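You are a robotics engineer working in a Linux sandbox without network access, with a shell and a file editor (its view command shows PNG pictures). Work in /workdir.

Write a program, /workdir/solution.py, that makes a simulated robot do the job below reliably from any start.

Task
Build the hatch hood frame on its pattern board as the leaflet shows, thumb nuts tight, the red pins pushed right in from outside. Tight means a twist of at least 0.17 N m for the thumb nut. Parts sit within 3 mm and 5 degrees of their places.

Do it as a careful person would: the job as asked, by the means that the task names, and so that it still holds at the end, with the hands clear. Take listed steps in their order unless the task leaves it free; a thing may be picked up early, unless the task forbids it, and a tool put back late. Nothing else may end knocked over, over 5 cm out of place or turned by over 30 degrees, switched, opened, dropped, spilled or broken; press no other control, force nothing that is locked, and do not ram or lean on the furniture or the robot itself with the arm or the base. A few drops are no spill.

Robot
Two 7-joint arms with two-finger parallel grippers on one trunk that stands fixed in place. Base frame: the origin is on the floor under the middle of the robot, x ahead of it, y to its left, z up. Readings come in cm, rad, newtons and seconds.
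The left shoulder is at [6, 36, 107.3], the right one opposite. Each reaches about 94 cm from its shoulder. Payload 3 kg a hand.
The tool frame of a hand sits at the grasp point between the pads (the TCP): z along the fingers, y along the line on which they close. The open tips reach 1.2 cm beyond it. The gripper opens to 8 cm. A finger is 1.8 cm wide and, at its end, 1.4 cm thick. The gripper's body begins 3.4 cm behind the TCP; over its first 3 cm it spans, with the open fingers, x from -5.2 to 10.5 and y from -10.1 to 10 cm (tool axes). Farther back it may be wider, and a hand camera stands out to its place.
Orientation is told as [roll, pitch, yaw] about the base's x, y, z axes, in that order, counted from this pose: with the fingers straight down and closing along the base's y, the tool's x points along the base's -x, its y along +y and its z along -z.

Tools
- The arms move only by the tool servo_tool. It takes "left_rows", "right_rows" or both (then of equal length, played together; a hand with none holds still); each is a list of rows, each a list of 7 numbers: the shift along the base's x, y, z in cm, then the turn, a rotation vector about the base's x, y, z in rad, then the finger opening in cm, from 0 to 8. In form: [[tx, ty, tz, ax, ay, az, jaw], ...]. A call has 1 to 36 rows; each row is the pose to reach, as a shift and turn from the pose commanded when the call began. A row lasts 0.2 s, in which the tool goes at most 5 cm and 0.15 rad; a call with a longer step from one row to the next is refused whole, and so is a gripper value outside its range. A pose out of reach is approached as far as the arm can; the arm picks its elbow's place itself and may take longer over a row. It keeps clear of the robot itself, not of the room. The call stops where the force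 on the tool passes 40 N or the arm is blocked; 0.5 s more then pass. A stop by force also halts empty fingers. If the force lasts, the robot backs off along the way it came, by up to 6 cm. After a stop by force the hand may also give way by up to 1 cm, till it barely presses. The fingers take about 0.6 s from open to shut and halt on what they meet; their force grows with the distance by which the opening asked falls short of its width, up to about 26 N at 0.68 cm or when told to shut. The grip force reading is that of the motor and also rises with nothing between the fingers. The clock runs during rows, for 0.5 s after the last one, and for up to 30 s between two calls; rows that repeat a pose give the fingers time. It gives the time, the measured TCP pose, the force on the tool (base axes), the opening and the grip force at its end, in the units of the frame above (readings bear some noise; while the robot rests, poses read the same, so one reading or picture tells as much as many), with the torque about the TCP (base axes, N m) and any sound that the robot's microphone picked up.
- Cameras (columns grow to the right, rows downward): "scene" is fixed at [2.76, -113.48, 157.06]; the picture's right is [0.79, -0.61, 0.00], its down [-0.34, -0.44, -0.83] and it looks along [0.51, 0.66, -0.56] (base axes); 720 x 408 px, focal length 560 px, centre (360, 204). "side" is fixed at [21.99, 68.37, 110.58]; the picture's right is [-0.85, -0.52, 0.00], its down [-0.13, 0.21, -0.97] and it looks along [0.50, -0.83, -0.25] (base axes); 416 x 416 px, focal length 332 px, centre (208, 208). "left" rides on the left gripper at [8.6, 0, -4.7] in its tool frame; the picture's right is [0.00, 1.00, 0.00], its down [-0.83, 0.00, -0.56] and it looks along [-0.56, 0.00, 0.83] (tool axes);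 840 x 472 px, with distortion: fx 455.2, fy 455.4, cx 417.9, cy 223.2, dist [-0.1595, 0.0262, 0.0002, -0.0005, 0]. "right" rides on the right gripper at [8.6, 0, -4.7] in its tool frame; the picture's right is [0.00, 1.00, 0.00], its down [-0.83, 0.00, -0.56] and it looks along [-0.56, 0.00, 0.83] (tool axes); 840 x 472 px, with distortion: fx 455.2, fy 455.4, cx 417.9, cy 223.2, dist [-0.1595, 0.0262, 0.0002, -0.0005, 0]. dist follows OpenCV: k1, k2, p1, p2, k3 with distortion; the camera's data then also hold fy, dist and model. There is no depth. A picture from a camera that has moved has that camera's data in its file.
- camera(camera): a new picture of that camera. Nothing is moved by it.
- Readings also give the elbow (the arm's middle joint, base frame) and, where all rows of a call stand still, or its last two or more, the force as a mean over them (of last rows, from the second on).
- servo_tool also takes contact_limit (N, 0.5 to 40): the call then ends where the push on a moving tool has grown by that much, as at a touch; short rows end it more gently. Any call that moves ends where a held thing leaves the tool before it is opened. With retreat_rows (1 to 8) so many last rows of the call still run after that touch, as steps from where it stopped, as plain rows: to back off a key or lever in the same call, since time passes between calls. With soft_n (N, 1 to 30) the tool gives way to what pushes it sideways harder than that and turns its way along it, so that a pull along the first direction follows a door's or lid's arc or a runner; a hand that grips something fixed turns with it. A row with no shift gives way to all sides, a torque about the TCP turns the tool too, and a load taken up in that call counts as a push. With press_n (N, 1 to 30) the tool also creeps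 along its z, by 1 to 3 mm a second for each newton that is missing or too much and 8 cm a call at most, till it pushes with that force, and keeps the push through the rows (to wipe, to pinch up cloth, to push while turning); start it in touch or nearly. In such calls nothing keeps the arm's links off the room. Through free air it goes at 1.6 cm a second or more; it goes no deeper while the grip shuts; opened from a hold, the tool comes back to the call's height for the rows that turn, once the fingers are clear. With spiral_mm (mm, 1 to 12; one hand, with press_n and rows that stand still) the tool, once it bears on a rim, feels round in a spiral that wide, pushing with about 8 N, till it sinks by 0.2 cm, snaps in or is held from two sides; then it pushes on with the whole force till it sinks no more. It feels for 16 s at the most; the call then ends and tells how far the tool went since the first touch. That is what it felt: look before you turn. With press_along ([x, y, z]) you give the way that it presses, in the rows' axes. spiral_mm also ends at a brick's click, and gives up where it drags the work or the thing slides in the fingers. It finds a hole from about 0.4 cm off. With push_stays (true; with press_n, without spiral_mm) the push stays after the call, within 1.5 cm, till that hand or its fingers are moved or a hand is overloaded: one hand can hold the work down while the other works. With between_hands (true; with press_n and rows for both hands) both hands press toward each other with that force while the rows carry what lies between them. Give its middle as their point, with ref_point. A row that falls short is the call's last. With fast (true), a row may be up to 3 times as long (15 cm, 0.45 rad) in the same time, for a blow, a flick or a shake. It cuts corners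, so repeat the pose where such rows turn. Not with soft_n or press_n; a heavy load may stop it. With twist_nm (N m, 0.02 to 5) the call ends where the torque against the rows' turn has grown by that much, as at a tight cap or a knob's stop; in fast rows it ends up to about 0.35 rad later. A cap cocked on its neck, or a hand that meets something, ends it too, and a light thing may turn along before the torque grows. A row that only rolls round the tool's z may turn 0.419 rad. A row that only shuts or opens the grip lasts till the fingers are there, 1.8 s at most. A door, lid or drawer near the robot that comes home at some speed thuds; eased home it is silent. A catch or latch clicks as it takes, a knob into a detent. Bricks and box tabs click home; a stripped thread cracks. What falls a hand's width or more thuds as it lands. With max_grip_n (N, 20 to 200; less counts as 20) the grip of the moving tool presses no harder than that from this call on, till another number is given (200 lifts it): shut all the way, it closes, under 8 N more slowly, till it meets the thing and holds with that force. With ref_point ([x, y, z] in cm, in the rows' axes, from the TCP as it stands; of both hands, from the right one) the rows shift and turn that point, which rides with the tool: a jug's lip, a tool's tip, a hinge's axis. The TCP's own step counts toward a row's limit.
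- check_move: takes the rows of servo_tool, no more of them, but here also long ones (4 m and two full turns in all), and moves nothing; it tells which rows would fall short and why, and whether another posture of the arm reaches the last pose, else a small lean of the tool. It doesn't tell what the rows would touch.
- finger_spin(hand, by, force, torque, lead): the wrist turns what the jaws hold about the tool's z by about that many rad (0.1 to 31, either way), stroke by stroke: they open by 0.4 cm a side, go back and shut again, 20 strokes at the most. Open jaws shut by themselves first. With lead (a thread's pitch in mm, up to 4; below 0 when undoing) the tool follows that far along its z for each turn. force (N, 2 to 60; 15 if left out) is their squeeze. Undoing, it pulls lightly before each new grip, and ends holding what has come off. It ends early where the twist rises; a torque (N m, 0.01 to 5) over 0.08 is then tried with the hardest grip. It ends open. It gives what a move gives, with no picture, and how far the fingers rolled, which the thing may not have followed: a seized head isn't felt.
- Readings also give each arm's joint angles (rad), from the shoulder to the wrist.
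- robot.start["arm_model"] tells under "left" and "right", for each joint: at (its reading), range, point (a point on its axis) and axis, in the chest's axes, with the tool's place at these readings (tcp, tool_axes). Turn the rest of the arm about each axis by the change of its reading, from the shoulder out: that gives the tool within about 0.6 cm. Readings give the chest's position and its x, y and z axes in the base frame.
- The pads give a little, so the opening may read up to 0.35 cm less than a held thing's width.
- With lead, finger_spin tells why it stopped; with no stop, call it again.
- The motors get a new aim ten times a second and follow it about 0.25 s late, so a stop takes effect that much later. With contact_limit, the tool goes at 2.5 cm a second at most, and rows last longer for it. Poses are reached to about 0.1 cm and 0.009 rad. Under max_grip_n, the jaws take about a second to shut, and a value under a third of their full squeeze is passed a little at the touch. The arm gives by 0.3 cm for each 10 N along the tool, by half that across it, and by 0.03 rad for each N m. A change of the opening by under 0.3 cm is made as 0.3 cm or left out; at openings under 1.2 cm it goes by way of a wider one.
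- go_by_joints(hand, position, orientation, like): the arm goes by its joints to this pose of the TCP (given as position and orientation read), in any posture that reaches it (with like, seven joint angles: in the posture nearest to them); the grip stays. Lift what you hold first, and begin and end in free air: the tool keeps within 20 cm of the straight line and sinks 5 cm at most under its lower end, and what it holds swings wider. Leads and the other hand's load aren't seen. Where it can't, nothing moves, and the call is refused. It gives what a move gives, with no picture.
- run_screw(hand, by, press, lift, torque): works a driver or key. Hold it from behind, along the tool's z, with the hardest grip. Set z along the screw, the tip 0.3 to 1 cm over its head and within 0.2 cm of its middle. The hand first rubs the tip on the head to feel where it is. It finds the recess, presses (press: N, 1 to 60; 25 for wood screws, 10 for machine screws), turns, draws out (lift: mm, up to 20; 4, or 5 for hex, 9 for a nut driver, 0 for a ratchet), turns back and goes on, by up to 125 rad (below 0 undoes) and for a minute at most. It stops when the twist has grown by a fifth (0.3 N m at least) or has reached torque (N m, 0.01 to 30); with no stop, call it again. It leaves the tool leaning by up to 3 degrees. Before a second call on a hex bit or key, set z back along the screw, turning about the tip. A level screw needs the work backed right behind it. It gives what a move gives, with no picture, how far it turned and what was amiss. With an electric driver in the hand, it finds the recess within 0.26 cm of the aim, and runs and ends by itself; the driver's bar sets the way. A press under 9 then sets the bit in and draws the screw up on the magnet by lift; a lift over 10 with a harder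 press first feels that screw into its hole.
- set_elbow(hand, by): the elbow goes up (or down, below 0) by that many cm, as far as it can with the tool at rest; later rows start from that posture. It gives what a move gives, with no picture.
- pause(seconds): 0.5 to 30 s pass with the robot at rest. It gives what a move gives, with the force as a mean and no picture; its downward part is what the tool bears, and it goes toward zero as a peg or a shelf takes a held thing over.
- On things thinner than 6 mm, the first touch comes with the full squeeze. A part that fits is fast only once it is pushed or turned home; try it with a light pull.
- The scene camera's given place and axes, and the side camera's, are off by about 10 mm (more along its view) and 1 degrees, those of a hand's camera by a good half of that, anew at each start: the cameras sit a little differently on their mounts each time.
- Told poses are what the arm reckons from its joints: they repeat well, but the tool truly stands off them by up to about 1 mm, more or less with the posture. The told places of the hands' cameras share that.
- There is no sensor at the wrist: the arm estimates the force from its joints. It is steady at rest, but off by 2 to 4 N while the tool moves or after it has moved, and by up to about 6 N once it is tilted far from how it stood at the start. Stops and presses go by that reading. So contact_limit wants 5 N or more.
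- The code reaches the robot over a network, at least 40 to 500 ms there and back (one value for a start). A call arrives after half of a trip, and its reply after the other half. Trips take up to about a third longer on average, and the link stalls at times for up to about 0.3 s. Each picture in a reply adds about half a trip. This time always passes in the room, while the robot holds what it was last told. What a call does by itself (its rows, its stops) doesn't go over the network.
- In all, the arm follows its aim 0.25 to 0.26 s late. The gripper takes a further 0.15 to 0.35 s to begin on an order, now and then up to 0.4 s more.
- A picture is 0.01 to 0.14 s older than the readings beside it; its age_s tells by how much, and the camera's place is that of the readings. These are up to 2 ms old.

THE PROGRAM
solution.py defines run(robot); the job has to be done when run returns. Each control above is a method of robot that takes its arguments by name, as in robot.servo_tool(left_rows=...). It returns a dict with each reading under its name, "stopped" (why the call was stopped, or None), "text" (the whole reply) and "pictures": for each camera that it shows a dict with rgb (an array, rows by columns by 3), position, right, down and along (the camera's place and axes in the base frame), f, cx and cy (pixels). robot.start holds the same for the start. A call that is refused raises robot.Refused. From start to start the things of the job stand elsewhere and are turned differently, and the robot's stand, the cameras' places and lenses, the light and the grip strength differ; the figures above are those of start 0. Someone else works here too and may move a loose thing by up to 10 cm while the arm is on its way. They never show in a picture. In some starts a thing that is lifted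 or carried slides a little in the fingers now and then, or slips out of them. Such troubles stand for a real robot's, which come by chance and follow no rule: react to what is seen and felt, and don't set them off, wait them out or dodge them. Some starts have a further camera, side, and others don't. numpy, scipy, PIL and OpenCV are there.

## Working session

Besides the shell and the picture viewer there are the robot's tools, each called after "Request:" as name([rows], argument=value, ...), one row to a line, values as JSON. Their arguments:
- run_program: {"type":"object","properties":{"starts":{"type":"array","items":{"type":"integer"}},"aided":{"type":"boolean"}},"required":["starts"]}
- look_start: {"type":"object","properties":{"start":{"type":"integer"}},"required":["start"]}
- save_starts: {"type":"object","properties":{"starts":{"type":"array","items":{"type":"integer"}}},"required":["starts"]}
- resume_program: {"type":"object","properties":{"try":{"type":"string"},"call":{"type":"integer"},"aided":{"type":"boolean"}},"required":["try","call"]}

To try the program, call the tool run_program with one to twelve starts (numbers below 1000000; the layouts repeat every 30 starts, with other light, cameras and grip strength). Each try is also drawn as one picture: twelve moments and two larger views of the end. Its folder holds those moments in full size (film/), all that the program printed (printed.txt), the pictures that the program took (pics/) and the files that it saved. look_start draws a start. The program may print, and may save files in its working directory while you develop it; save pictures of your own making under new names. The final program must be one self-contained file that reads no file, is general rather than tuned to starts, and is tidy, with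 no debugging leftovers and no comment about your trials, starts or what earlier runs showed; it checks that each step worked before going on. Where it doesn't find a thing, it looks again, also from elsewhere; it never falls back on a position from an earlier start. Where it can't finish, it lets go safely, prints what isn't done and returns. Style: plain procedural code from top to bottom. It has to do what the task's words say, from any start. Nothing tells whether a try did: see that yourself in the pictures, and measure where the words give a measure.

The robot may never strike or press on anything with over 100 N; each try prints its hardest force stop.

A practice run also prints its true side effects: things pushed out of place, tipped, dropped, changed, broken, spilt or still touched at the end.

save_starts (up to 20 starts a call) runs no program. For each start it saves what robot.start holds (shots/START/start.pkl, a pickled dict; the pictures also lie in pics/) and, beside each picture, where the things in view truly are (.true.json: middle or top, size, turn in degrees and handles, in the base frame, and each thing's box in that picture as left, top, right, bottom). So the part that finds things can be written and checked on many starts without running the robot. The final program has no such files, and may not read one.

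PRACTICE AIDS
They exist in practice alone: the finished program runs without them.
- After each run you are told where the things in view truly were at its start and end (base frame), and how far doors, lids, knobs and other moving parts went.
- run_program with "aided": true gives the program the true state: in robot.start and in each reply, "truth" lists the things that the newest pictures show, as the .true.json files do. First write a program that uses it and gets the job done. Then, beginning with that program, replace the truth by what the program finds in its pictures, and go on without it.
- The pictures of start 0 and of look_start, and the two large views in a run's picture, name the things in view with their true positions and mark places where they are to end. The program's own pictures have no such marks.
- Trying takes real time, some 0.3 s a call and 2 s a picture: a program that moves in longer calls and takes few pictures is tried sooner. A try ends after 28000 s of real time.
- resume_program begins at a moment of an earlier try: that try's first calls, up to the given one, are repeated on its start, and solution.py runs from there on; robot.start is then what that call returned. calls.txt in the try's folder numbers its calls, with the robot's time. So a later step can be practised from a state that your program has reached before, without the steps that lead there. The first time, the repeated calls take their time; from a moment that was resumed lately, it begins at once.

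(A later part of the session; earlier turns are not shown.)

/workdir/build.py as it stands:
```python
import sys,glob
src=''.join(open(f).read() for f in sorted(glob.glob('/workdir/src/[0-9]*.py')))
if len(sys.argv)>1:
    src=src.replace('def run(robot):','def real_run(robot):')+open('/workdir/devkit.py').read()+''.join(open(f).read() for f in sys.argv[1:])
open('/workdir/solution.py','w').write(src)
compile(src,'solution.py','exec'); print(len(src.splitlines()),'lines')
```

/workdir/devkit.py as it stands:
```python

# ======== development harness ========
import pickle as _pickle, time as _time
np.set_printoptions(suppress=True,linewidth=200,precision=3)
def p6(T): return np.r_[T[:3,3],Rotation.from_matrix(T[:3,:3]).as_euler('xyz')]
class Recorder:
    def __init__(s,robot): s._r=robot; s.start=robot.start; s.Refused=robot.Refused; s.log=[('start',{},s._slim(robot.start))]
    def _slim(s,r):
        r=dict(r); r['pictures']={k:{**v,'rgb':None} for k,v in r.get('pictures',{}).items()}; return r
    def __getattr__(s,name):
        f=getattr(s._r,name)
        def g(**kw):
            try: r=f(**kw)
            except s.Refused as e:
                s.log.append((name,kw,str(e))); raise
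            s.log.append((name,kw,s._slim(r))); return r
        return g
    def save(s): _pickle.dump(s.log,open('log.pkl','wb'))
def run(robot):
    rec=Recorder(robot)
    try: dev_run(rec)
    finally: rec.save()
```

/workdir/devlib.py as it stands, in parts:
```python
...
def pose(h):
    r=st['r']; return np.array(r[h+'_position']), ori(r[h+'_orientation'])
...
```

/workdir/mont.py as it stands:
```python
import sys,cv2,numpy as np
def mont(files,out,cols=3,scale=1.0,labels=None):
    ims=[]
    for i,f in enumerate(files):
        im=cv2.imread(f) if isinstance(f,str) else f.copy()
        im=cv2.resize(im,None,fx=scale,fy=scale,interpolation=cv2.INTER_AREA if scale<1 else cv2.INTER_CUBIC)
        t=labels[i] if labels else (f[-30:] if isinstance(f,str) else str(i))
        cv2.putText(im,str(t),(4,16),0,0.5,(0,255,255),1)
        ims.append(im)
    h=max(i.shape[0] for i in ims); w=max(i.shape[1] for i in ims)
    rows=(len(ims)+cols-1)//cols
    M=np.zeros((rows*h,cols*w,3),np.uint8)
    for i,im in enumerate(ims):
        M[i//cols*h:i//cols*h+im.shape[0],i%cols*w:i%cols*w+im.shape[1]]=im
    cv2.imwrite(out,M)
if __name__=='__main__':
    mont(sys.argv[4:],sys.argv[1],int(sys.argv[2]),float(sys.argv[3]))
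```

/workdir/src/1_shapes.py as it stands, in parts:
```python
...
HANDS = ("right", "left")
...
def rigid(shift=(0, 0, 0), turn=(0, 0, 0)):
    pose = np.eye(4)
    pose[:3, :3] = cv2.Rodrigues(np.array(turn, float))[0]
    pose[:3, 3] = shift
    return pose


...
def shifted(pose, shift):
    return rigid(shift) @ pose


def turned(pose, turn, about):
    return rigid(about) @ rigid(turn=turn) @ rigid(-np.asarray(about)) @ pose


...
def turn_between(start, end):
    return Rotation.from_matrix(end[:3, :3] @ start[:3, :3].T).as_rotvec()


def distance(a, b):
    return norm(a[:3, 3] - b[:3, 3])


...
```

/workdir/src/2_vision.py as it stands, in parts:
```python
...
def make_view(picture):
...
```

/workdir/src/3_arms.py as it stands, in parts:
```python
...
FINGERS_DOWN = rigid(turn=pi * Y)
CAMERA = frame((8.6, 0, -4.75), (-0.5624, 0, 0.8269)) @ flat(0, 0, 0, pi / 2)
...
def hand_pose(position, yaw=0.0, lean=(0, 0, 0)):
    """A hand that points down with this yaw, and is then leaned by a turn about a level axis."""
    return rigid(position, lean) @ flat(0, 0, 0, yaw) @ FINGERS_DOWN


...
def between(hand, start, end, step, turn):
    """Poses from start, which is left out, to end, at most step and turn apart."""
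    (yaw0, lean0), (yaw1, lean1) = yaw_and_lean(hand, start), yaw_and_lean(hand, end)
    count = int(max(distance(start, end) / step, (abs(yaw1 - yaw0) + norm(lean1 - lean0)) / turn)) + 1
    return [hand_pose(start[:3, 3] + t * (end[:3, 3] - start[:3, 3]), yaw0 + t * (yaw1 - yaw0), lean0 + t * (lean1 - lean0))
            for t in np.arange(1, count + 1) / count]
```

```bash
cd /workdir && cut -c1-220 runs/005_start0/printed.txt | head -90
```

```text
arrive err [-0.01 -0.01  0.02] [-0.002 -0.     0.002] span 56.2 roll -0.17/0.21 bend 0.82/0.82 q5 -0.07 q4 1.82 elbow [-0.219  1.211  0.067] F [-0.3  0.8 -0.1] None 7.1
   cam-tool [-0.022  0.071  0.073 -0.003 -0.001  0.   ] cam [ 61.49  -25.04   94.75    2.541   0.003   1.572]
pause err [-0.02 -0.02  0.02] [0. 0. 0.] span 56.2 roll -0.17/0.21 bend 0.82/0.82 q5 -0.07 q4 1.82 elbow [-0.239  1.221 -0.033] F [-0.3  0.9  0. ] None 9.3
   cam-tool [-0.02   0.066  0.081 -0.003 -0.002 -0.003] cam [ 61.48  -25.04   94.74    2.542   0.003   1.572]
again err [-0.02 -0.02  0.02] [0. 0. 0.] span 56.2 roll -0.17/0.21 bend 0.82/0.82 q5 -0.07 q4 1.82 elbow [-0.239  1.221 -0.033] F [-0.4  1.   0.1] None 10.9
again err [-0.02 -0.02  0.02] [0. 0. 0.] span 56.2 roll -0.17/0.21 bend 0.82/0.82 q5 -0.07 q4 1.82 elbow [-0.239  1.221 -0.033] F [-0.5  1.   0. ] None 12.1
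again err [ 0.06  0.07 -0.09] [0. 0. 0.] span 56.2 roll -0.17/0.21 bend 0.82/0.82 q5 -0.07 q4 1.82 elbow [-0.229  1.111  0.077] F [-0.2 -0.1 -0.3] None 13.3
   cam-tool [-0.03   0.064  0.031 -0.002 -0.002 -0.003] cam [ 61.53  -24.96   94.67    2.542   0.003   1.572]
step 0.02 err [-0.03 -0.03  0.03] [0. 0. 0.] span 56.3 roll -0.17/0.21 bend 0.82/0.82 q5 -0.07 q4 1.82 elbow [-0.217  1.195 -0.033] F [ 0.   0.8 -0.2] None 14.9
step 0.05 err [ 0.02 -0.04 -0.02] [0. 0. 0.] span 56.3 roll -0.17/0.21 bend 0.82/0.82 q5 -0.07 q4 1.82 elbow [-0.2    1.175  0.062] F [-0.6  0.7  0.1] None 16.2
step 0.10 err [-0.02  0.01 -0.02] [0. 0. 0.] span 56.3 roll -0.17/0.21 bend 0.82/0.82 q5 -0.07 q4 1.82 elbow [-0.171  1.16   0.037] F [-0.6  0.7  0. ] None 17.3
step 0.20 err [-0.02  0.05  0.02] [0. 0. 0.] span 56.4 roll -0.17/0.21 bend 0.82/0.82 q5 -0.07 q4 1.81 elbow [-0.203  1.139 -0.013] F [-0.7  0.6  0.8] None 18.5
step 0.00 err [ 0.02 -0.05  0.01] [0.    0.    0.002] span 56.2 roll -0.17/0.21 bend 0.82/0.82 q5 -0.07 q4 1.82 elbow [-0.229  1.221  0.067] F [0.  0.8 0.3] None 19.7
   cam-tool [ 0.027  0.066  0.045 -0.002 -0.003 -0.001] cam [ 61.5   -25.04   94.76    2.542   0.003   1.572]
arrive err [ 0.01  0.11 -0.03] [-0.002 -0.001 -0.005] span 59.6 roll 0.15/-0.07 bend 0.45/0.47 q5 -0.28 q4 1.65 elbow [-0.368  1.489  0.089] F [-0.9 -0.7 -2.4] None 22.5
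   cam-tool [-0.068  0.05   0.026 -0.001 -0.002 -0.002] cam [ 69.45  -24.     87.31    2.279   0.146   2.047]
pause err [ 0.01  0.08 -0.01] [-0.001 -0.    -0.007] span 59.6 roll 0.15/-0.07 bend 0.45/0.47 q5 -0.28 q4 1.65 elbow [-0.368  1.489  0.089] F [-0.8 -0.7 -2.4] None 24.7
   cam-tool [-0.061  0.04   0.045 -0.001 -0.001 -0.003] cam [ 69.45  -24.01   87.31    2.279   0.146   2.046]
again err [ 0.02 -0.08  0.  ] [-0.001 -0.     0.002] span 59.6 roll 0.15/-0.08 bend 0.45/0.46 q5 -0.28 q4 1.66 elbow [-0.358  1.609  0.079] F [-1.5 -0.5 -1.7] None 26.3
again err [0.   0.08 0.01] [-0.001 -0.     0.002] span 59.6 roll 0.15/-0.07 bend 0.45/0.47 q5 -0.28 q4 1.66 elbow [-0.358  1.609  0.079] F [-1.1 -0.6 -1.7] None 27.5
again err [-0.05 -0.02  0.01] [-0.001 -0.     0.002] span 59.6 roll 0.15/-0.08 bend 0.45/0.46 q5 -0.28 q4 1.66 elbow [-0.358  1.609  0.079] F [-1.  -0.8 -1.4] None 28.7
   cam-tool [-0.027  0.041  0.07  -0.001 -0.002 -0.003] cam [ 69.43  -24.15   87.31    2.279   0.146   2.055]
step 0.02 err [-0.01 -0.06  0.  ] [-0.001 -0.     0.002] span 59.6 roll 0.15/-0.08 bend 0.45/0.46 q5 -0.28 q4 1.66 elbow [-0.35   1.602  0.069] F [-0.6 -1.  -1.8] None 30.3
step 0.05 err [ 0.01  0.07 -0.02] [-0.001 -0.    -0.007] span 59.7 roll 0.15/-0.07 bend 0.45/0.47 q5 -0.28 q4 1.65 elbow [-0.336  1.502  0.152] F [ 0.  -1.4 -2.5] None 31.5
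step 0.10 err [ 0.   -0.07  0.02] [0.007 0.001 0.   ] span 59.7 roll 0.16/-0.08 bend 0.45/0.46 q5 -0.27 q4 1.65 elbow [-0.424  1.765  0.114] F [ 0.6 -0.8 -2. ] None 32.7
step 0.20 err [0.03 0.06 0.03] [-0.001 -0.     0.   ] span 59.8 roll 0.16/-0.08 bend 0.46/0.47 q5 -0.28 q4 1.65 elbow [-0.39   1.541  0.059] F [ 0.1  0.3 -2.6] None 33.9
step 0.00 err [ 0.01 -0.01  0.01] [-0.001 -0.     0.   ] span 59.6 roll 0.15/-0.07 bend 0.45/0.46 q5 -0.28 q4 1.66 elbow [-0.368  1.579  0.079] F [-0.2 -1.  -3.2] None 35.1
   cam-tool [-0.037  0.043  0.074 -0.001 -0.002 -0.003] cam [ 69.49  -24.13   87.31    2.279   0.147   2.053]
far err [-0.03  0.03 -0.04] [0.    0.002 0.   ] span 67.0 roll -0.21/0.25 bend 0.98/0.98 q5 -0.07 q4 1.22 elbow [-0.187  0.937  0.033] F [-0.3 -0.3 -1.3] None 37.9
   again err [ 0.06 -0.04 -0.01] [0. 0. 0.] span 67.0 roll -0.21/0.25 bend 0.98/0.98 q5 -0.07 q4 1.22 elbow [-0.267  0.917  0.123] F [ 0.4  0.  -0.7] None 39.0
far err [-0.06 -0.03  0.02] [0. 0. 0.] span 68.9 roll -0.21/0.24 bend 1.06/1.06 q5 -0.07 q4 1.06 elbow [-0.125  0.772 -0.024] F [ 0.6  1.3 -2. ] None 40.2
   again err [0.   0.07 0.03] [0. 0. 0.] span 68.9 roll -0.21/0.24 bend 1.06/1.06 q5 -0.07 q4 1.05 elbow [-0.195  0.772  0.106] F [ 1.2  1.4 -1.5] None 41.4
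far err [ 0.03 -0.03 -0.03] [0. 0. 0.] span 69.9 roll -0.20/0.23 bend 1.10/1.11 q5 -0.07 q4 0.94 elbow [-0.132  0.676  0.102] F [-0.6  0.5 -0.9] None 42.6
   again err [ 0.03 -0.03 -0.02] [0. 0. 0.] span 69.9 roll -0.20/0.23 bend 1.10/1.11 q5 -0.07 q4 0.94 elbow [-0.132  0.676  0.102] F [-0.6  0.5 -0.9] None 43.8
far err [-0.02  0.01  0.04] [0. 0. 0.] span 70.9 roll -0.20/0.23 bend 1.16/1.17 q5 -0.07 q4 0.82 elbow [-0.098  0.476 -0.042] F [-0.8  0.6 -0.7] None 45.0
   again err [-0.02  0.    0.02] [0. 0. 0.] span 70.9 roll -0.20/0.23 bend 1.16/1.16 q5 -0.07 q4 0.82 elbow [-0.098  0.476 -0.042] F [-0.9  0.5 -0.6] None 46.1
far err [-0.08 -0.02 -0.11] [0. 0. 0.] span 71.9 roll -0.20/0.21 bend 1.28/1.26 q5 -0.07 q4 0.59 elbow [ 0.005  0.182 -0.39 ] F [-0.6  0.9 -0.4] None 47.3
   again err [0.08 0.02 0.02] [ 0.    -0.002  0.   ] span 71.9 roll -0.20/0.21 bend 1.28/1.30 q5 -0.07 q4 0.52 elbow [0.025 0.072 0.79 ] F [-0.2  1.5 -0.4] None 48.5
far err [0.01 0.04 0.04] [ 0.001 -0.    -0.004] span 66.8 roll -0.61/0.58 bend 0.58/0.58 q5 -0.21 q4 1.24 elbow [ 0.288 -0.72   0.041] F [ 0.7  0.5 -2.2] None 50.7
   again err [0.03 0.   0.03] [0.002 0.    0.007] span 66.8 roll -0.61/0.56 bend 0.58/0.58 q5 -0.21 q4 1.24 elbow [ 0.288 -0.6   -0.059] F [ 0.3  0.2 -2.4] None 51.9
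far err [-0.46 -0.48  0.06] [-0.004  0.012 -0.001] span 72.4 roll -0.65/0.62 bend 0.79/0.80 q5 -0.20 q4 0.47 elbow [-0.043 -0.068  0.007] F [-0.6  0.9 -1.4] None 53.4
   again err [-0.41 -0.52  0.  ] [-0.002  0.009 -0.002] span 72.4 roll -0.65/0.60 bend 0.79/0.76 q5 -0.11 q4 0.52 elbow [ 0.077 -0.288 -0.903] F [-0.9 -0.2 -3. ] None 54.5
far err [-0.1   1.3  -0.08] [-0.029  0.022 -0.054] span 72.6 roll 1.79/-1.61 bend 1.40/1.30 q5 0.10 q4 0.49 elbow [-0.023 -0.238 -0.03 ] F [ 2.   0.7 -3. ] None 59.5
   again err [-0.18  1.02 -0.01] [-0.022  0.018 -0.048] span 72.6 roll 1.79/-1.62 bend 1.40/1.31 q5 0.10 q4 0.49 elbow [-0.063 -0.028 -0.13 ] F [ 2.1  0.1 -2. ] None 60.5
far err [-0.03 -0.01  0.01] [-0.002 -0.002 -0.002] span 52.4 roll 2.28/-1.85 bend 0.93/0.66 q5 0.23 q4 2.05 elbow [ 1.173 14.404  3.905] F [ 0.2  0.5 -1.8] None 63.5
   again err [-0.02  0.    0.  ] [-0.    -0.001 -0.001] span 52.4 roll 2.28/-1.85 bend 0.93/0.66 q5 0.23 q4 2.05 elbow [ 1.173 14.404  3.905] F [ 0.1  0.6 -1.8] None 64.7
far err [ 0.04 -0.02 -0.01] [-0.003  0.     0.001] span 42.9 roll 2.82/-2.12 bend 0.68/0.15 q5 0.35 q4 2.47 elbow [ 0.988 20.026  7.122] F [ 3.3  1.6 -3.5] None 66.2
   again err [ 0.01 -0.01 -0.02] [0.003 0.003 0.004] span 42.9 roll 2.82/-2.12 bend 0.68/0.15 q5 0.35 q4 2.47 elbow [ 0.978 20.226  7.242] F [ 1.3  0.2 -2.1] None 67.4
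far err [ 0.05 -0.14  0.  ] [ 0.002  0.003 -0.004] span 49.2 roll 3.82/-3.64 bend 1.04/1.35 q5 -1.13 q4 2.07 elbow [-3.807 10.936  2.776] F [-2.1  0.6 -0.1] None 77.1
   again err [0.01 0.06 0.02] [0.002 0.003 0.005] span 49.2 roll 3.82/-3.64 bend 1.04/1.35 q5 -1.14 q4 2.07 elbow [-3.807 10.836  2.766] F [-1.6  0.4 -0.2] None 78.3
far err [-0.05  0.02  0.05] [-0.006  0.001  0.004] span 49.9 roll 3.08/1.49 bend -0.17/-0.00 q5 -1.84 q4 2.32 elbow [ 3.383  8.332 -0.489] F [ 0.7  0.  -3.3] None 89.4
   again err [ 0.02 -0.01 -0.07] [ 0.002  0.003 -0.001] span 49.9 roll 3.08/1.48 bend -0.17/-0.01 q5 -1.83 q4 2.32 elbow [ 3.173  8.432 -0.419] F [ 0.3 -0.2 -3.6] None 90.6
far err [ 0.02 -0.21  0.05] [-1.164  0.08   1.578] span 45.5 roll -0.10/2.07 bend -0.12/1.19 q5 -2.21 q4 2.50 elbow [14.569 30.68  33.823] F [ 0.6 -0.3 -2.3] None 93.8
   again err [ 0.04 -0.34  0.04] [-1.155  0.073  1.578] span 45.5 roll -0.10/2.07 bend -0.12/1.18 q5 -2.20 q4 2.50 elbow [14.659 30.57  33.843] F [ 0.5  0.3 -2.3] None 94.8
far err [-0.01  0.02  0.01] [-0.003 -0.002 -0.004] span 54.3 roll 3.15/-2.44 bend 1.24/1.83 q5 -1.13 q4 1.81 elbow [ 2.169 23.827 19.445] F [-0.8  1.3  0.9] None 105.6
   again err [-0.03  0.   -0.08] [-0.     0.001  0.002] span 54.3 roll 3.15/-2.45 bend 1.24/1.84 q5 -1.13 q4 1.80 elbow [ 2.069 23.817 19.455] F [-0.6  0.9  0.3] None 106.8
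far err [0.05 0.   0.02] [-0.002 -0.002 -0.   ] span 43.5 roll 0.08/0.66 bend 0.63/1.14 q5 -1.15 q4 2.23 elbow [ 2.162 24.526 13.105] F [ 0.4  0.6 -0.6] None 114.0
   again err [ 0.02 -0.04  0.02] [-0.002 -0.002  0.002] span 43.5 roll 0.08/0.66 bend 0.63/1.14 q5 -1.15 q4 2.23 elbow [ 2.262 24.526 12.995] F [-0.1  0.1 -0.8] None 115.1
time_s: 115.1
left_position: [45.02, 37.98, 110.0]
left_orientation: [0.0, 0.0, 0.0]
left_wrist_force: [-0.8, 1.1, 0.0]
left_ft_torque: [-0.04, -0.13, -0.04]
left_finger_gap: 8.0
left_grasp_force: 0.0
left_joint angles: [0.175, -0.518, -0.201, 2.499, -0.108, 1.154, 0.044]
left_elbow: [-2.2, 39.11, 138.8]
right_position: [58.02, -40.04, 90.02]
right_orientation: [-0.002, -0.002, 0.002]
right_wrist_force: [-0.1, 0.1, -0.8]
right_ft_torque: [0.0, 0.05, 0.21]
right_finger_gap: 8.0
right_grasp_force: 0.0
right_joint angles: [-1.436, 0.99, 1.443, 2.225, -1.154, 1.138, 0.658]
right_elbow: [17.7, -61.6, 123.81]
right joints allow a turn about the tool's z of: [1.92, -4.363]
chest position: [0.0, 0.01, 107.3]
chest axes: [[1.0, 0.0, 0.0], [0.0, 1.0, 0.0], [0.0, 0.0, 1.0]]
[{'name': 'teak pad', 'centre': [69.3, 5.0, 75.0], 'size': [3.6, 26.4, 2.0], 'yaw': -88.0, 'tilt': 0, 'foot_top_z': [74.0, 76.0]}, {'name': 'teak pad', 'centre': [78.8, 11.1, 75.0], 'size': [3.6, 26.4, 2.0], 'yaw': -88.0
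```

```bash
cd /workdir && cat > src/4_moves.py <<'EOF'


# ---------------------------------------------------------------- moving

rig = {}  # the robot, its latest readings, and for each hand its pose, its opening, its load and its camera's true place


def reading(hand, name):
    return np.array(rig["readings"][f"{hand}_{name}"], float)


def read_pose(hand):
    turn = Rotation.from_euler("xyz", reading(hand, "orientation")).as_rotvec()
    return rigid(reading(hand, "position"), turn) @ FINGERS_DOWN


def tool(hand):
    return rig["pose"][hand]


def command(name, **arguments):
    """Calls the robot. The coarse pose readings replace the expected poses only where they clearly differ."""
    reply = getattr(rig["robot"], name)(**arguments)
    rig["readings"].update(reply)
    for hand in HANDS:
        read = read_pose(hand)
        if distance(read, tool(hand)) > 0.25 or norm(turn_between(read, tool(hand))) > 0.015:
            rig["pose"][hand] = read
    return reply


def play(hand, poses, **options):
    """Runs the hand through the poses, a row for each. Returns why it stopped, or None."""
    for k in range(0, len(poses), 36):
        start, batch = tool(hand), poses[k:k + 36]
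        rows = [[*(pose[:3, 3] - start[:3, 3]), *turn_between(start, pose), rig["opening"][hand]] for pose in batch]
        rig["pose"][hand] = batch[-1]
        stopped = command("servo_tool", **{f"{hand}_rows": np.round(rows, 4).tolist()}, **options)["stopped"]
        if stopped:
            rig["pose"][hand] = read_pose(hand)
            return stopped
    return None


def move(hand, *targets, step=3.0, turn=0.12, **options):
    """Straight moves from target to target."""
    poses = [tool(hand)]
    for target in targets:
        poses += between(hand, poses[-1], target, step, turn)
    return play(hand, poses[1:] + poses[-1:], **options)


def set_fingers(hand, opening, **options):
    rig["opening"][hand] = opening
    play(hand, [tool(hand)] * 3, **options)
    return float(reading(hand, "finger_gap"))
EOF
cat > exp/e2.py <<'EOF'
def dev_run(robot):
    rig.update(robot=robot,readings=dict(robot.start),opening={h:8.0 for h in HANDS})
    rig['pose']={h:read_pose(h) for h in HANDS}
    def cam(h,tag=''):
        v=make_view(command('camera',camera=h)['pictures'][h]); t=v['told']@inv(CAMERA); T=tool(h); r=read_pose(h)
        print(tag,'cam-aim',t[:3,3]-T[:3,3],turn_between(T,t),'read-aim',r[:3,3]-T[:3,3],turn_between(T,r))
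    move('left',hand_pose((45,38,110)))
    h='right'
    for T in [hand_pose((70,-25,85)),hand_pose((82,-5,85),0.2,(0,-0.4,0))]:
        move(h,T); cam(h,'arrive')
        for d in [(0.03,0,0),(0.06,0,0),(0.1,0,0),(0.2,0,0),(0.15,0,0),(0.1,0,0),(0,0,0),(0,0.05,0),(0,0.1,0),(0,0.2,0),(0,0.15,0),(0,0.1,0),(0,0,0),(0,0,-0.5),(0,0,-1),(0,0,-2),(0,0,-3),(0,0,0)]:
            move(h,shifted(T,d)); cam(h,d)
        for a in (0.005,0.01,0.02,0.01,0):
            move(h,turned(T,a*Z,T[:3,3])); cam(h,a)
EOF
python3 build.py exp/e2.py
```

```text
677 lines
```

Request:
run_program(starts=[0], aided=true)

```text
start 0: the program ran to its end; ended at 86 s after 97 calls; force stops 0; side effects: none; picture: runs/006_start0/film.png
truly, at the start (base frame, cm): teak pad middle [69.3, 5.0, 75.0], turned -88.0 degrees; teak pad middle [78.8, 11.1, 75.0], turned -88.0 degrees; deck mount middle [67.9, -53.5, 75.6], turned -71.0 degrees; quick pin middle [58.7, -18.3, 74.7], turned -167.0 degrees; deck mount middle [71.6, -59.9, 75.6], turned 94.0 degrees; quick pin middle [56.6, -27.7, 74.7], turned 175.0 degrees; deck mount middle [91.3, -58.2, 75.6], turned -77.0 degrees; quick pin middle [57.3, -34.6, 74.7], turned -150.0 degrees; deck mount middle [57.7, -55.2, 75.6], turned 150.0 degrees; quick pin middle [57.2, -44.8, 74.7], turned -167.0 degrees; hood bow middle [74.0, 27.1, 83.6], turned 0.0 degrees; hood bow middle [74.0, 19.9, 83.6], turned 0.0 degrees; roof batten middle [75.5, -36.5, 74.5], turned -93.0 degrees; roof batten middle [74.6, -41.3, 74.5], turned -88.0 degrees; roof batten middle [74.2, -47.2, 74.5], turned -93.0 degrees; thumb nut middle [56.2, 12.9, 75.0], turned -107.0 degrees
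truly, at the end (base frame, cm): teak pad middle [69.3, 5.0, 75.0], turned -88.0 degrees; teak pad middle [78.8, 11.1, 75.0], turned -88.0 degrees; deck mount middle [67.9, -53.5, 75.6], turned -71.0 degrees; quick pin middle [58.7, -18.3, 74.7], turned -167.0 degrees; deck mount middle [71.6, -59.9, 75.6], turned 94.0 degrees; quick pin middle [56.6, -27.7, 74.7], turned 175.0 degrees; deck mount middle [91.3, -58.2, 75.6], turned -77.0 degrees; quick pin middle [57.3, -34.6, 74.7], turned -150.0 degrees; deck mount middle [57.7, -55.2, 75.6], turned 150.0 degrees; quick pin middle [57.2, -44.8, 74.7], turned -167.0 degrees; hood bow middle [74.0, 27.1, 83.6], turned 0.0 degrees; hood bow middle [74.0, 19.9, 83.6], turned 0.0 degrees; roof batten middle [75.5, -36.5, 74.5], turned -93.0 degrees; roof batten middle [74.6, -41.3, 74.5], turned -88.0 degrees; roof batten middle [74.2, -47.2, 74.5], turned -93.0 degrees; thumb nut middle [56.2, 12.9, 75.0], turned -107.0 degrees
0.003] read-aim [-0.02 -0.02 -0.02] [0.003 0.003 0.003]
(0.06, 0, 0) cam-aim [0.057 0.005 0.003] [0.    0.002 0.003] read-aim [-0.05 -0.02 -0.03] [0.003 0.003 0.003]
(0.1, 0, 0) cam-aim [0.017 0.005 0.003] [0.    0.002 0.003] read-aim [-0.09 -0.02 -0.03] [0.003 0.003 0.003]
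(0.2, 0, 0) cam-aim [ 0.047 -0.019 -0.007] [-0.     0.001  0.002] read-aim [-0.06  0.   -0.05] [0.003 0.003 0.003]
(0.15, 0, 0) cam-aim [ 0.097 -0.019 -0.017] [-0.     0.001  0.002] read-aim [-0.01  0.   -0.04] [0.003 0.003 0.003]
(0.1, 0, 0) cam-aim [ 0.147 -0.018 -0.007] [-0.     0.001  0.002] read-aim [ 0.04  0.   -0.04] [0.003 0.003 0.003]
(0, 0, 0) cam-aim [ 0.087 -0.025 -0.015] [-0.     0.001  0.003] read-aim [ 0.03 -0.03 -0.01] [0.003 0.003 0.003]
(0, 0.05, 0) cam-aim [ 0.087 -0.075 -0.015] [-0.     0.001  0.003] read-aim [ 0.03 -0.09 -0.02] [0.003 0.003 0.003]
(0, 0.1, 0) cam-aim [ 0.098  0.052 -0.012] [0.    0.001 0.002] read-aim [ 0.    0.   -0.02] [0.003 0.003 0.003]
(0, 0.2, 0) cam-aim [ 0.098 -0.048 -0.002] [0.    0.001 0.002] read-aim [ 0.   -0.09 -0.01] [0.003 0.003 0.003]
(0, 0.15, 0) cam-aim [ 0.098  0.002 -0.002] [0.    0.001 0.002] read-aim [ 0.   -0.05 -0.01] [0.003 0.003 0.003]
(0, 0.1, 0) cam-aim [ 0.098  0.052 -0.002] [0.    0.001 0.002] read-aim [ 0.    0.   -0.01] [0.003 0.003 0.003]
(0, 0, 0) cam-aim [ 0.107 -0.047 -0.007] [-0.     0.001  0.003] read-aim [ 0.02 -0.03 -0.01] [0.003 0.003 0.003]
(0, 0, -0.5) cam-aim [ 0.107 -0.008  0.024] [-0.     0.001  0.002] read-aim [ 0.03 -0.01  0.  ] [0.003 0.003 0.003]
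(0, 0, -1) cam-aim [ 0.107 -0.008  0.014] [-0.     0.001  0.002] read-aim [ 0.03 -0.01 -0.02] [0.003 0.003 0.003]
(0, 0, -2) cam-aim [0.097 0.013 0.024] [-0.     0.001  0.003] read-aim [ 0.04 -0.01  0.02] [0.003 0.003 0.003]
(0, 0, -3) cam-aim [0.137 0.003 0.004] [0.    0.001 0.003] read-aim [ 0.03 -0.02  0.01] [0.003 0.003 0.003]
(0, 0, 0) cam-aim [0.097 0.014 0.075] [-0.     0.001  0.003] read-aim [ 0.01 -0.01  0.06] [0.003 0.003 0.003]
0.005 cam-aim [0.087 0.024 0.054] [-0.     0.001 -0.002] read-aim [ 0.   -0.01  0.04] [ 0.003  0.003 -0.002]
0.01 cam-aim [0.079 0.002 0.042] [-0.005 -0.006  0.001] read-aim [0.   0.   0.05] [-0.002 -0.004  0.001]
0.02 cam-aim [0.083 0.027 0.072] [-0.005 -0.006  0.   ] read-aim [ 0.   -0.01  0.04] [-0.003 -0.003 -0.   ]
0.01 cam-aim [0.079 0.003 0.052] [-0.005 -0.006  0.001] read-aim [0.   0.   0.04] [-0.002 -0.004  0.001]
0 cam-aim [0.095 0.019 0.036] [-0.005 -0.006  0.003] read-aim [0.   0.   0.04] [-0.002 -0.004  0.002]
```

```bash
cd /workdir && cut -c1-220 runs/006_start0/printed.txt | head -27
```

```text
arrive cam-aim [ 0.123 -0.045 -0.017] [-0.003 -0.003  0.001] read-aim [-0.01 -0.03  0.  ] [-0.002 -0.     0.002]
(0.03, 0, 0) cam-aim [ 0.072 -0.044 -0.018] [-0.003 -0.003  0.001] read-aim [-0.04 -0.02 -0.01] [0. 0. 0.]
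(0.06, 0, 0) cam-aim [ 0.042 -0.044 -0.018] [-0.003 -0.003  0.001] read-aim [-0.07 -0.02 -0.01] [0. 0. 0.]
(0.1, 0, 0) cam-aim [ 0.081 -0.024 -0.02 ] [-0.003 -0.002  0.001] read-aim [-0.02 -0.02 -0.01] [0. 0. 0.]
(0.2, 0, 0) cam-aim [ 0.121 -0.012  0.019] [-0.003 -0.002  0.001] read-aim [ 0.01  0.   -0.04] [0.    0.    0.002]
(0.15, 0, 0) cam-aim [ 0.073 -0.01  -0.027] [-0.003 -0.003  0.002] read-aim [-0.02 -0.03 -0.02] [0. 0. 0.]
(0.1, 0, 0) cam-aim [ 0.123 -0.    -0.027] [-0.003 -0.003  0.002] read-aim [ 0.03 -0.03 -0.01] [0.    0.    0.002]
(0, 0, 0) cam-aim [ 0.103 -0.01  -0.027] [-0.003 -0.003  0.002] read-aim [ 0.01 -0.01 -0.03] [0. 0. 0.]
(0, 0.05, 0) cam-aim [ 0.102 -0.049 -0.038] [-0.003 -0.003  0.002] read-aim [ 0.   -0.07 -0.04] [0. 0. 0.]
(0, 0.1, 0) cam-aim [ 0.142 -0.041 -0.019] [-0.003 -0.002  0.002] read-aim [ 0.03 -0.04 -0.05] [0.    0.    0.002]
(0, 0.2, 0) cam-aim [ 0.132  0.019 -0.028] [-0.003 -0.003  0.002] read-aim [ 0.02  0.01 -0.03] [0.    0.    0.002]
(0, 0.15, 0) cam-aim [ 0.082 -0.05  -0.019] [-0.003 -0.002  0.001] read-aim [-0.03 -0.04 -0.03] [0. 0. 0.]
(0, 0.1, 0) cam-aim [ 0.081 -0.    -0.02 ] [-0.003 -0.002  0.001] read-aim [-0.04  0.02 -0.04] [0. 0. 0.]
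(0, 0, 0) cam-aim [ 0.102 -0.011 -0.008] [-0.003 -0.003  0.001] read-aim [-0.02 -0.01 -0.05] [0. 0. 0.]
(0, 0, -0.5) cam-aim [ 0.082 -0.009  0.031] [-0.003 -0.002  0.002] read-aim [0.01 0.   0.04] [0.    0.    0.002]
(0, 0, -1) cam-aim [ 0.092 -0.023  0.001] [-0.003 -0.002  0.001] read-aim [ 0.    0.   -0.01] [0.    0.    0.002]
(0, 0, -2) cam-aim [ 0.061 -0.023  0.02 ] [-0.003 -0.002  0.001] read-aim [-0.05 -0.02  0.  ] [0. 0. 0.]
(0, 0, -3) cam-aim [ 0.072 -0.012  0.062] [-0.003 -0.003  0.001] read-aim [-0.02 -0.02  0.06] [0.    0.    0.002]
(0, 0, 0) cam-aim [0.091 0.009 0.01 ] [-0.003 -0.002  0.001] read-aim [-0.01  0.02  0.  ] [0.    0.    0.002]
0.005 cam-aim [0.092 0.01  0.011] [-0.003 -0.002 -0.004] read-aim [0.   0.02 0.  ] [ 0.     0.    -0.005]
0.01 cam-aim [0.082 0.007 0.012] [-0.003 -0.003  0.   ] read-aim [-0.01  0.02  0.  ] [0.    0.    0.001]
0.02 cam-aim [ 0.108 -0.004  0.007] [-0.003 -0.002 -0.001] read-aim [0.   0.02 0.  ] [ 0.     0.    -0.003]
0.01 cam-aim [0.08  0.003 0.029] [-0.003 -0.002  0.   ] read-aim [-0.01  0.02  0.  ] [0.    0.    0.001]
0 cam-aim [0.092 0.01  0.032] [-0.003 -0.003  0.002] read-aim [-0.01  0.03  0.  ] [0. 0. 0.]
arrive cam-aim [0.127 0.016 0.004] [0.    0.001 0.003] read-aim [ 0.01  0.03 -0.03] [0.001 0.004 0.002]
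(0.03, 0, 0) cam-aim [ 0.087  0.005 -0.007] [0.    0.002 0.003] read-aim [-0.02 -0.02 -0.02] [0.003 0.003 0.003]
(0.06, 0, 0) cam-aim [0.057 0.005 0.003] [0.    0.002 0.003] read-aim [-0.05 -0.02 -0.03] [0.003 0.003 0.003]
```

```bash
cd /workdir && python3 -c "
from mont import mont
mont([f'shots/{s}/pics/000_right.png' for s in range(1,21)],'tmp/m.png',4,0.56,[str(s) for s in range(1,21)])"
```

```text
(no output)
```

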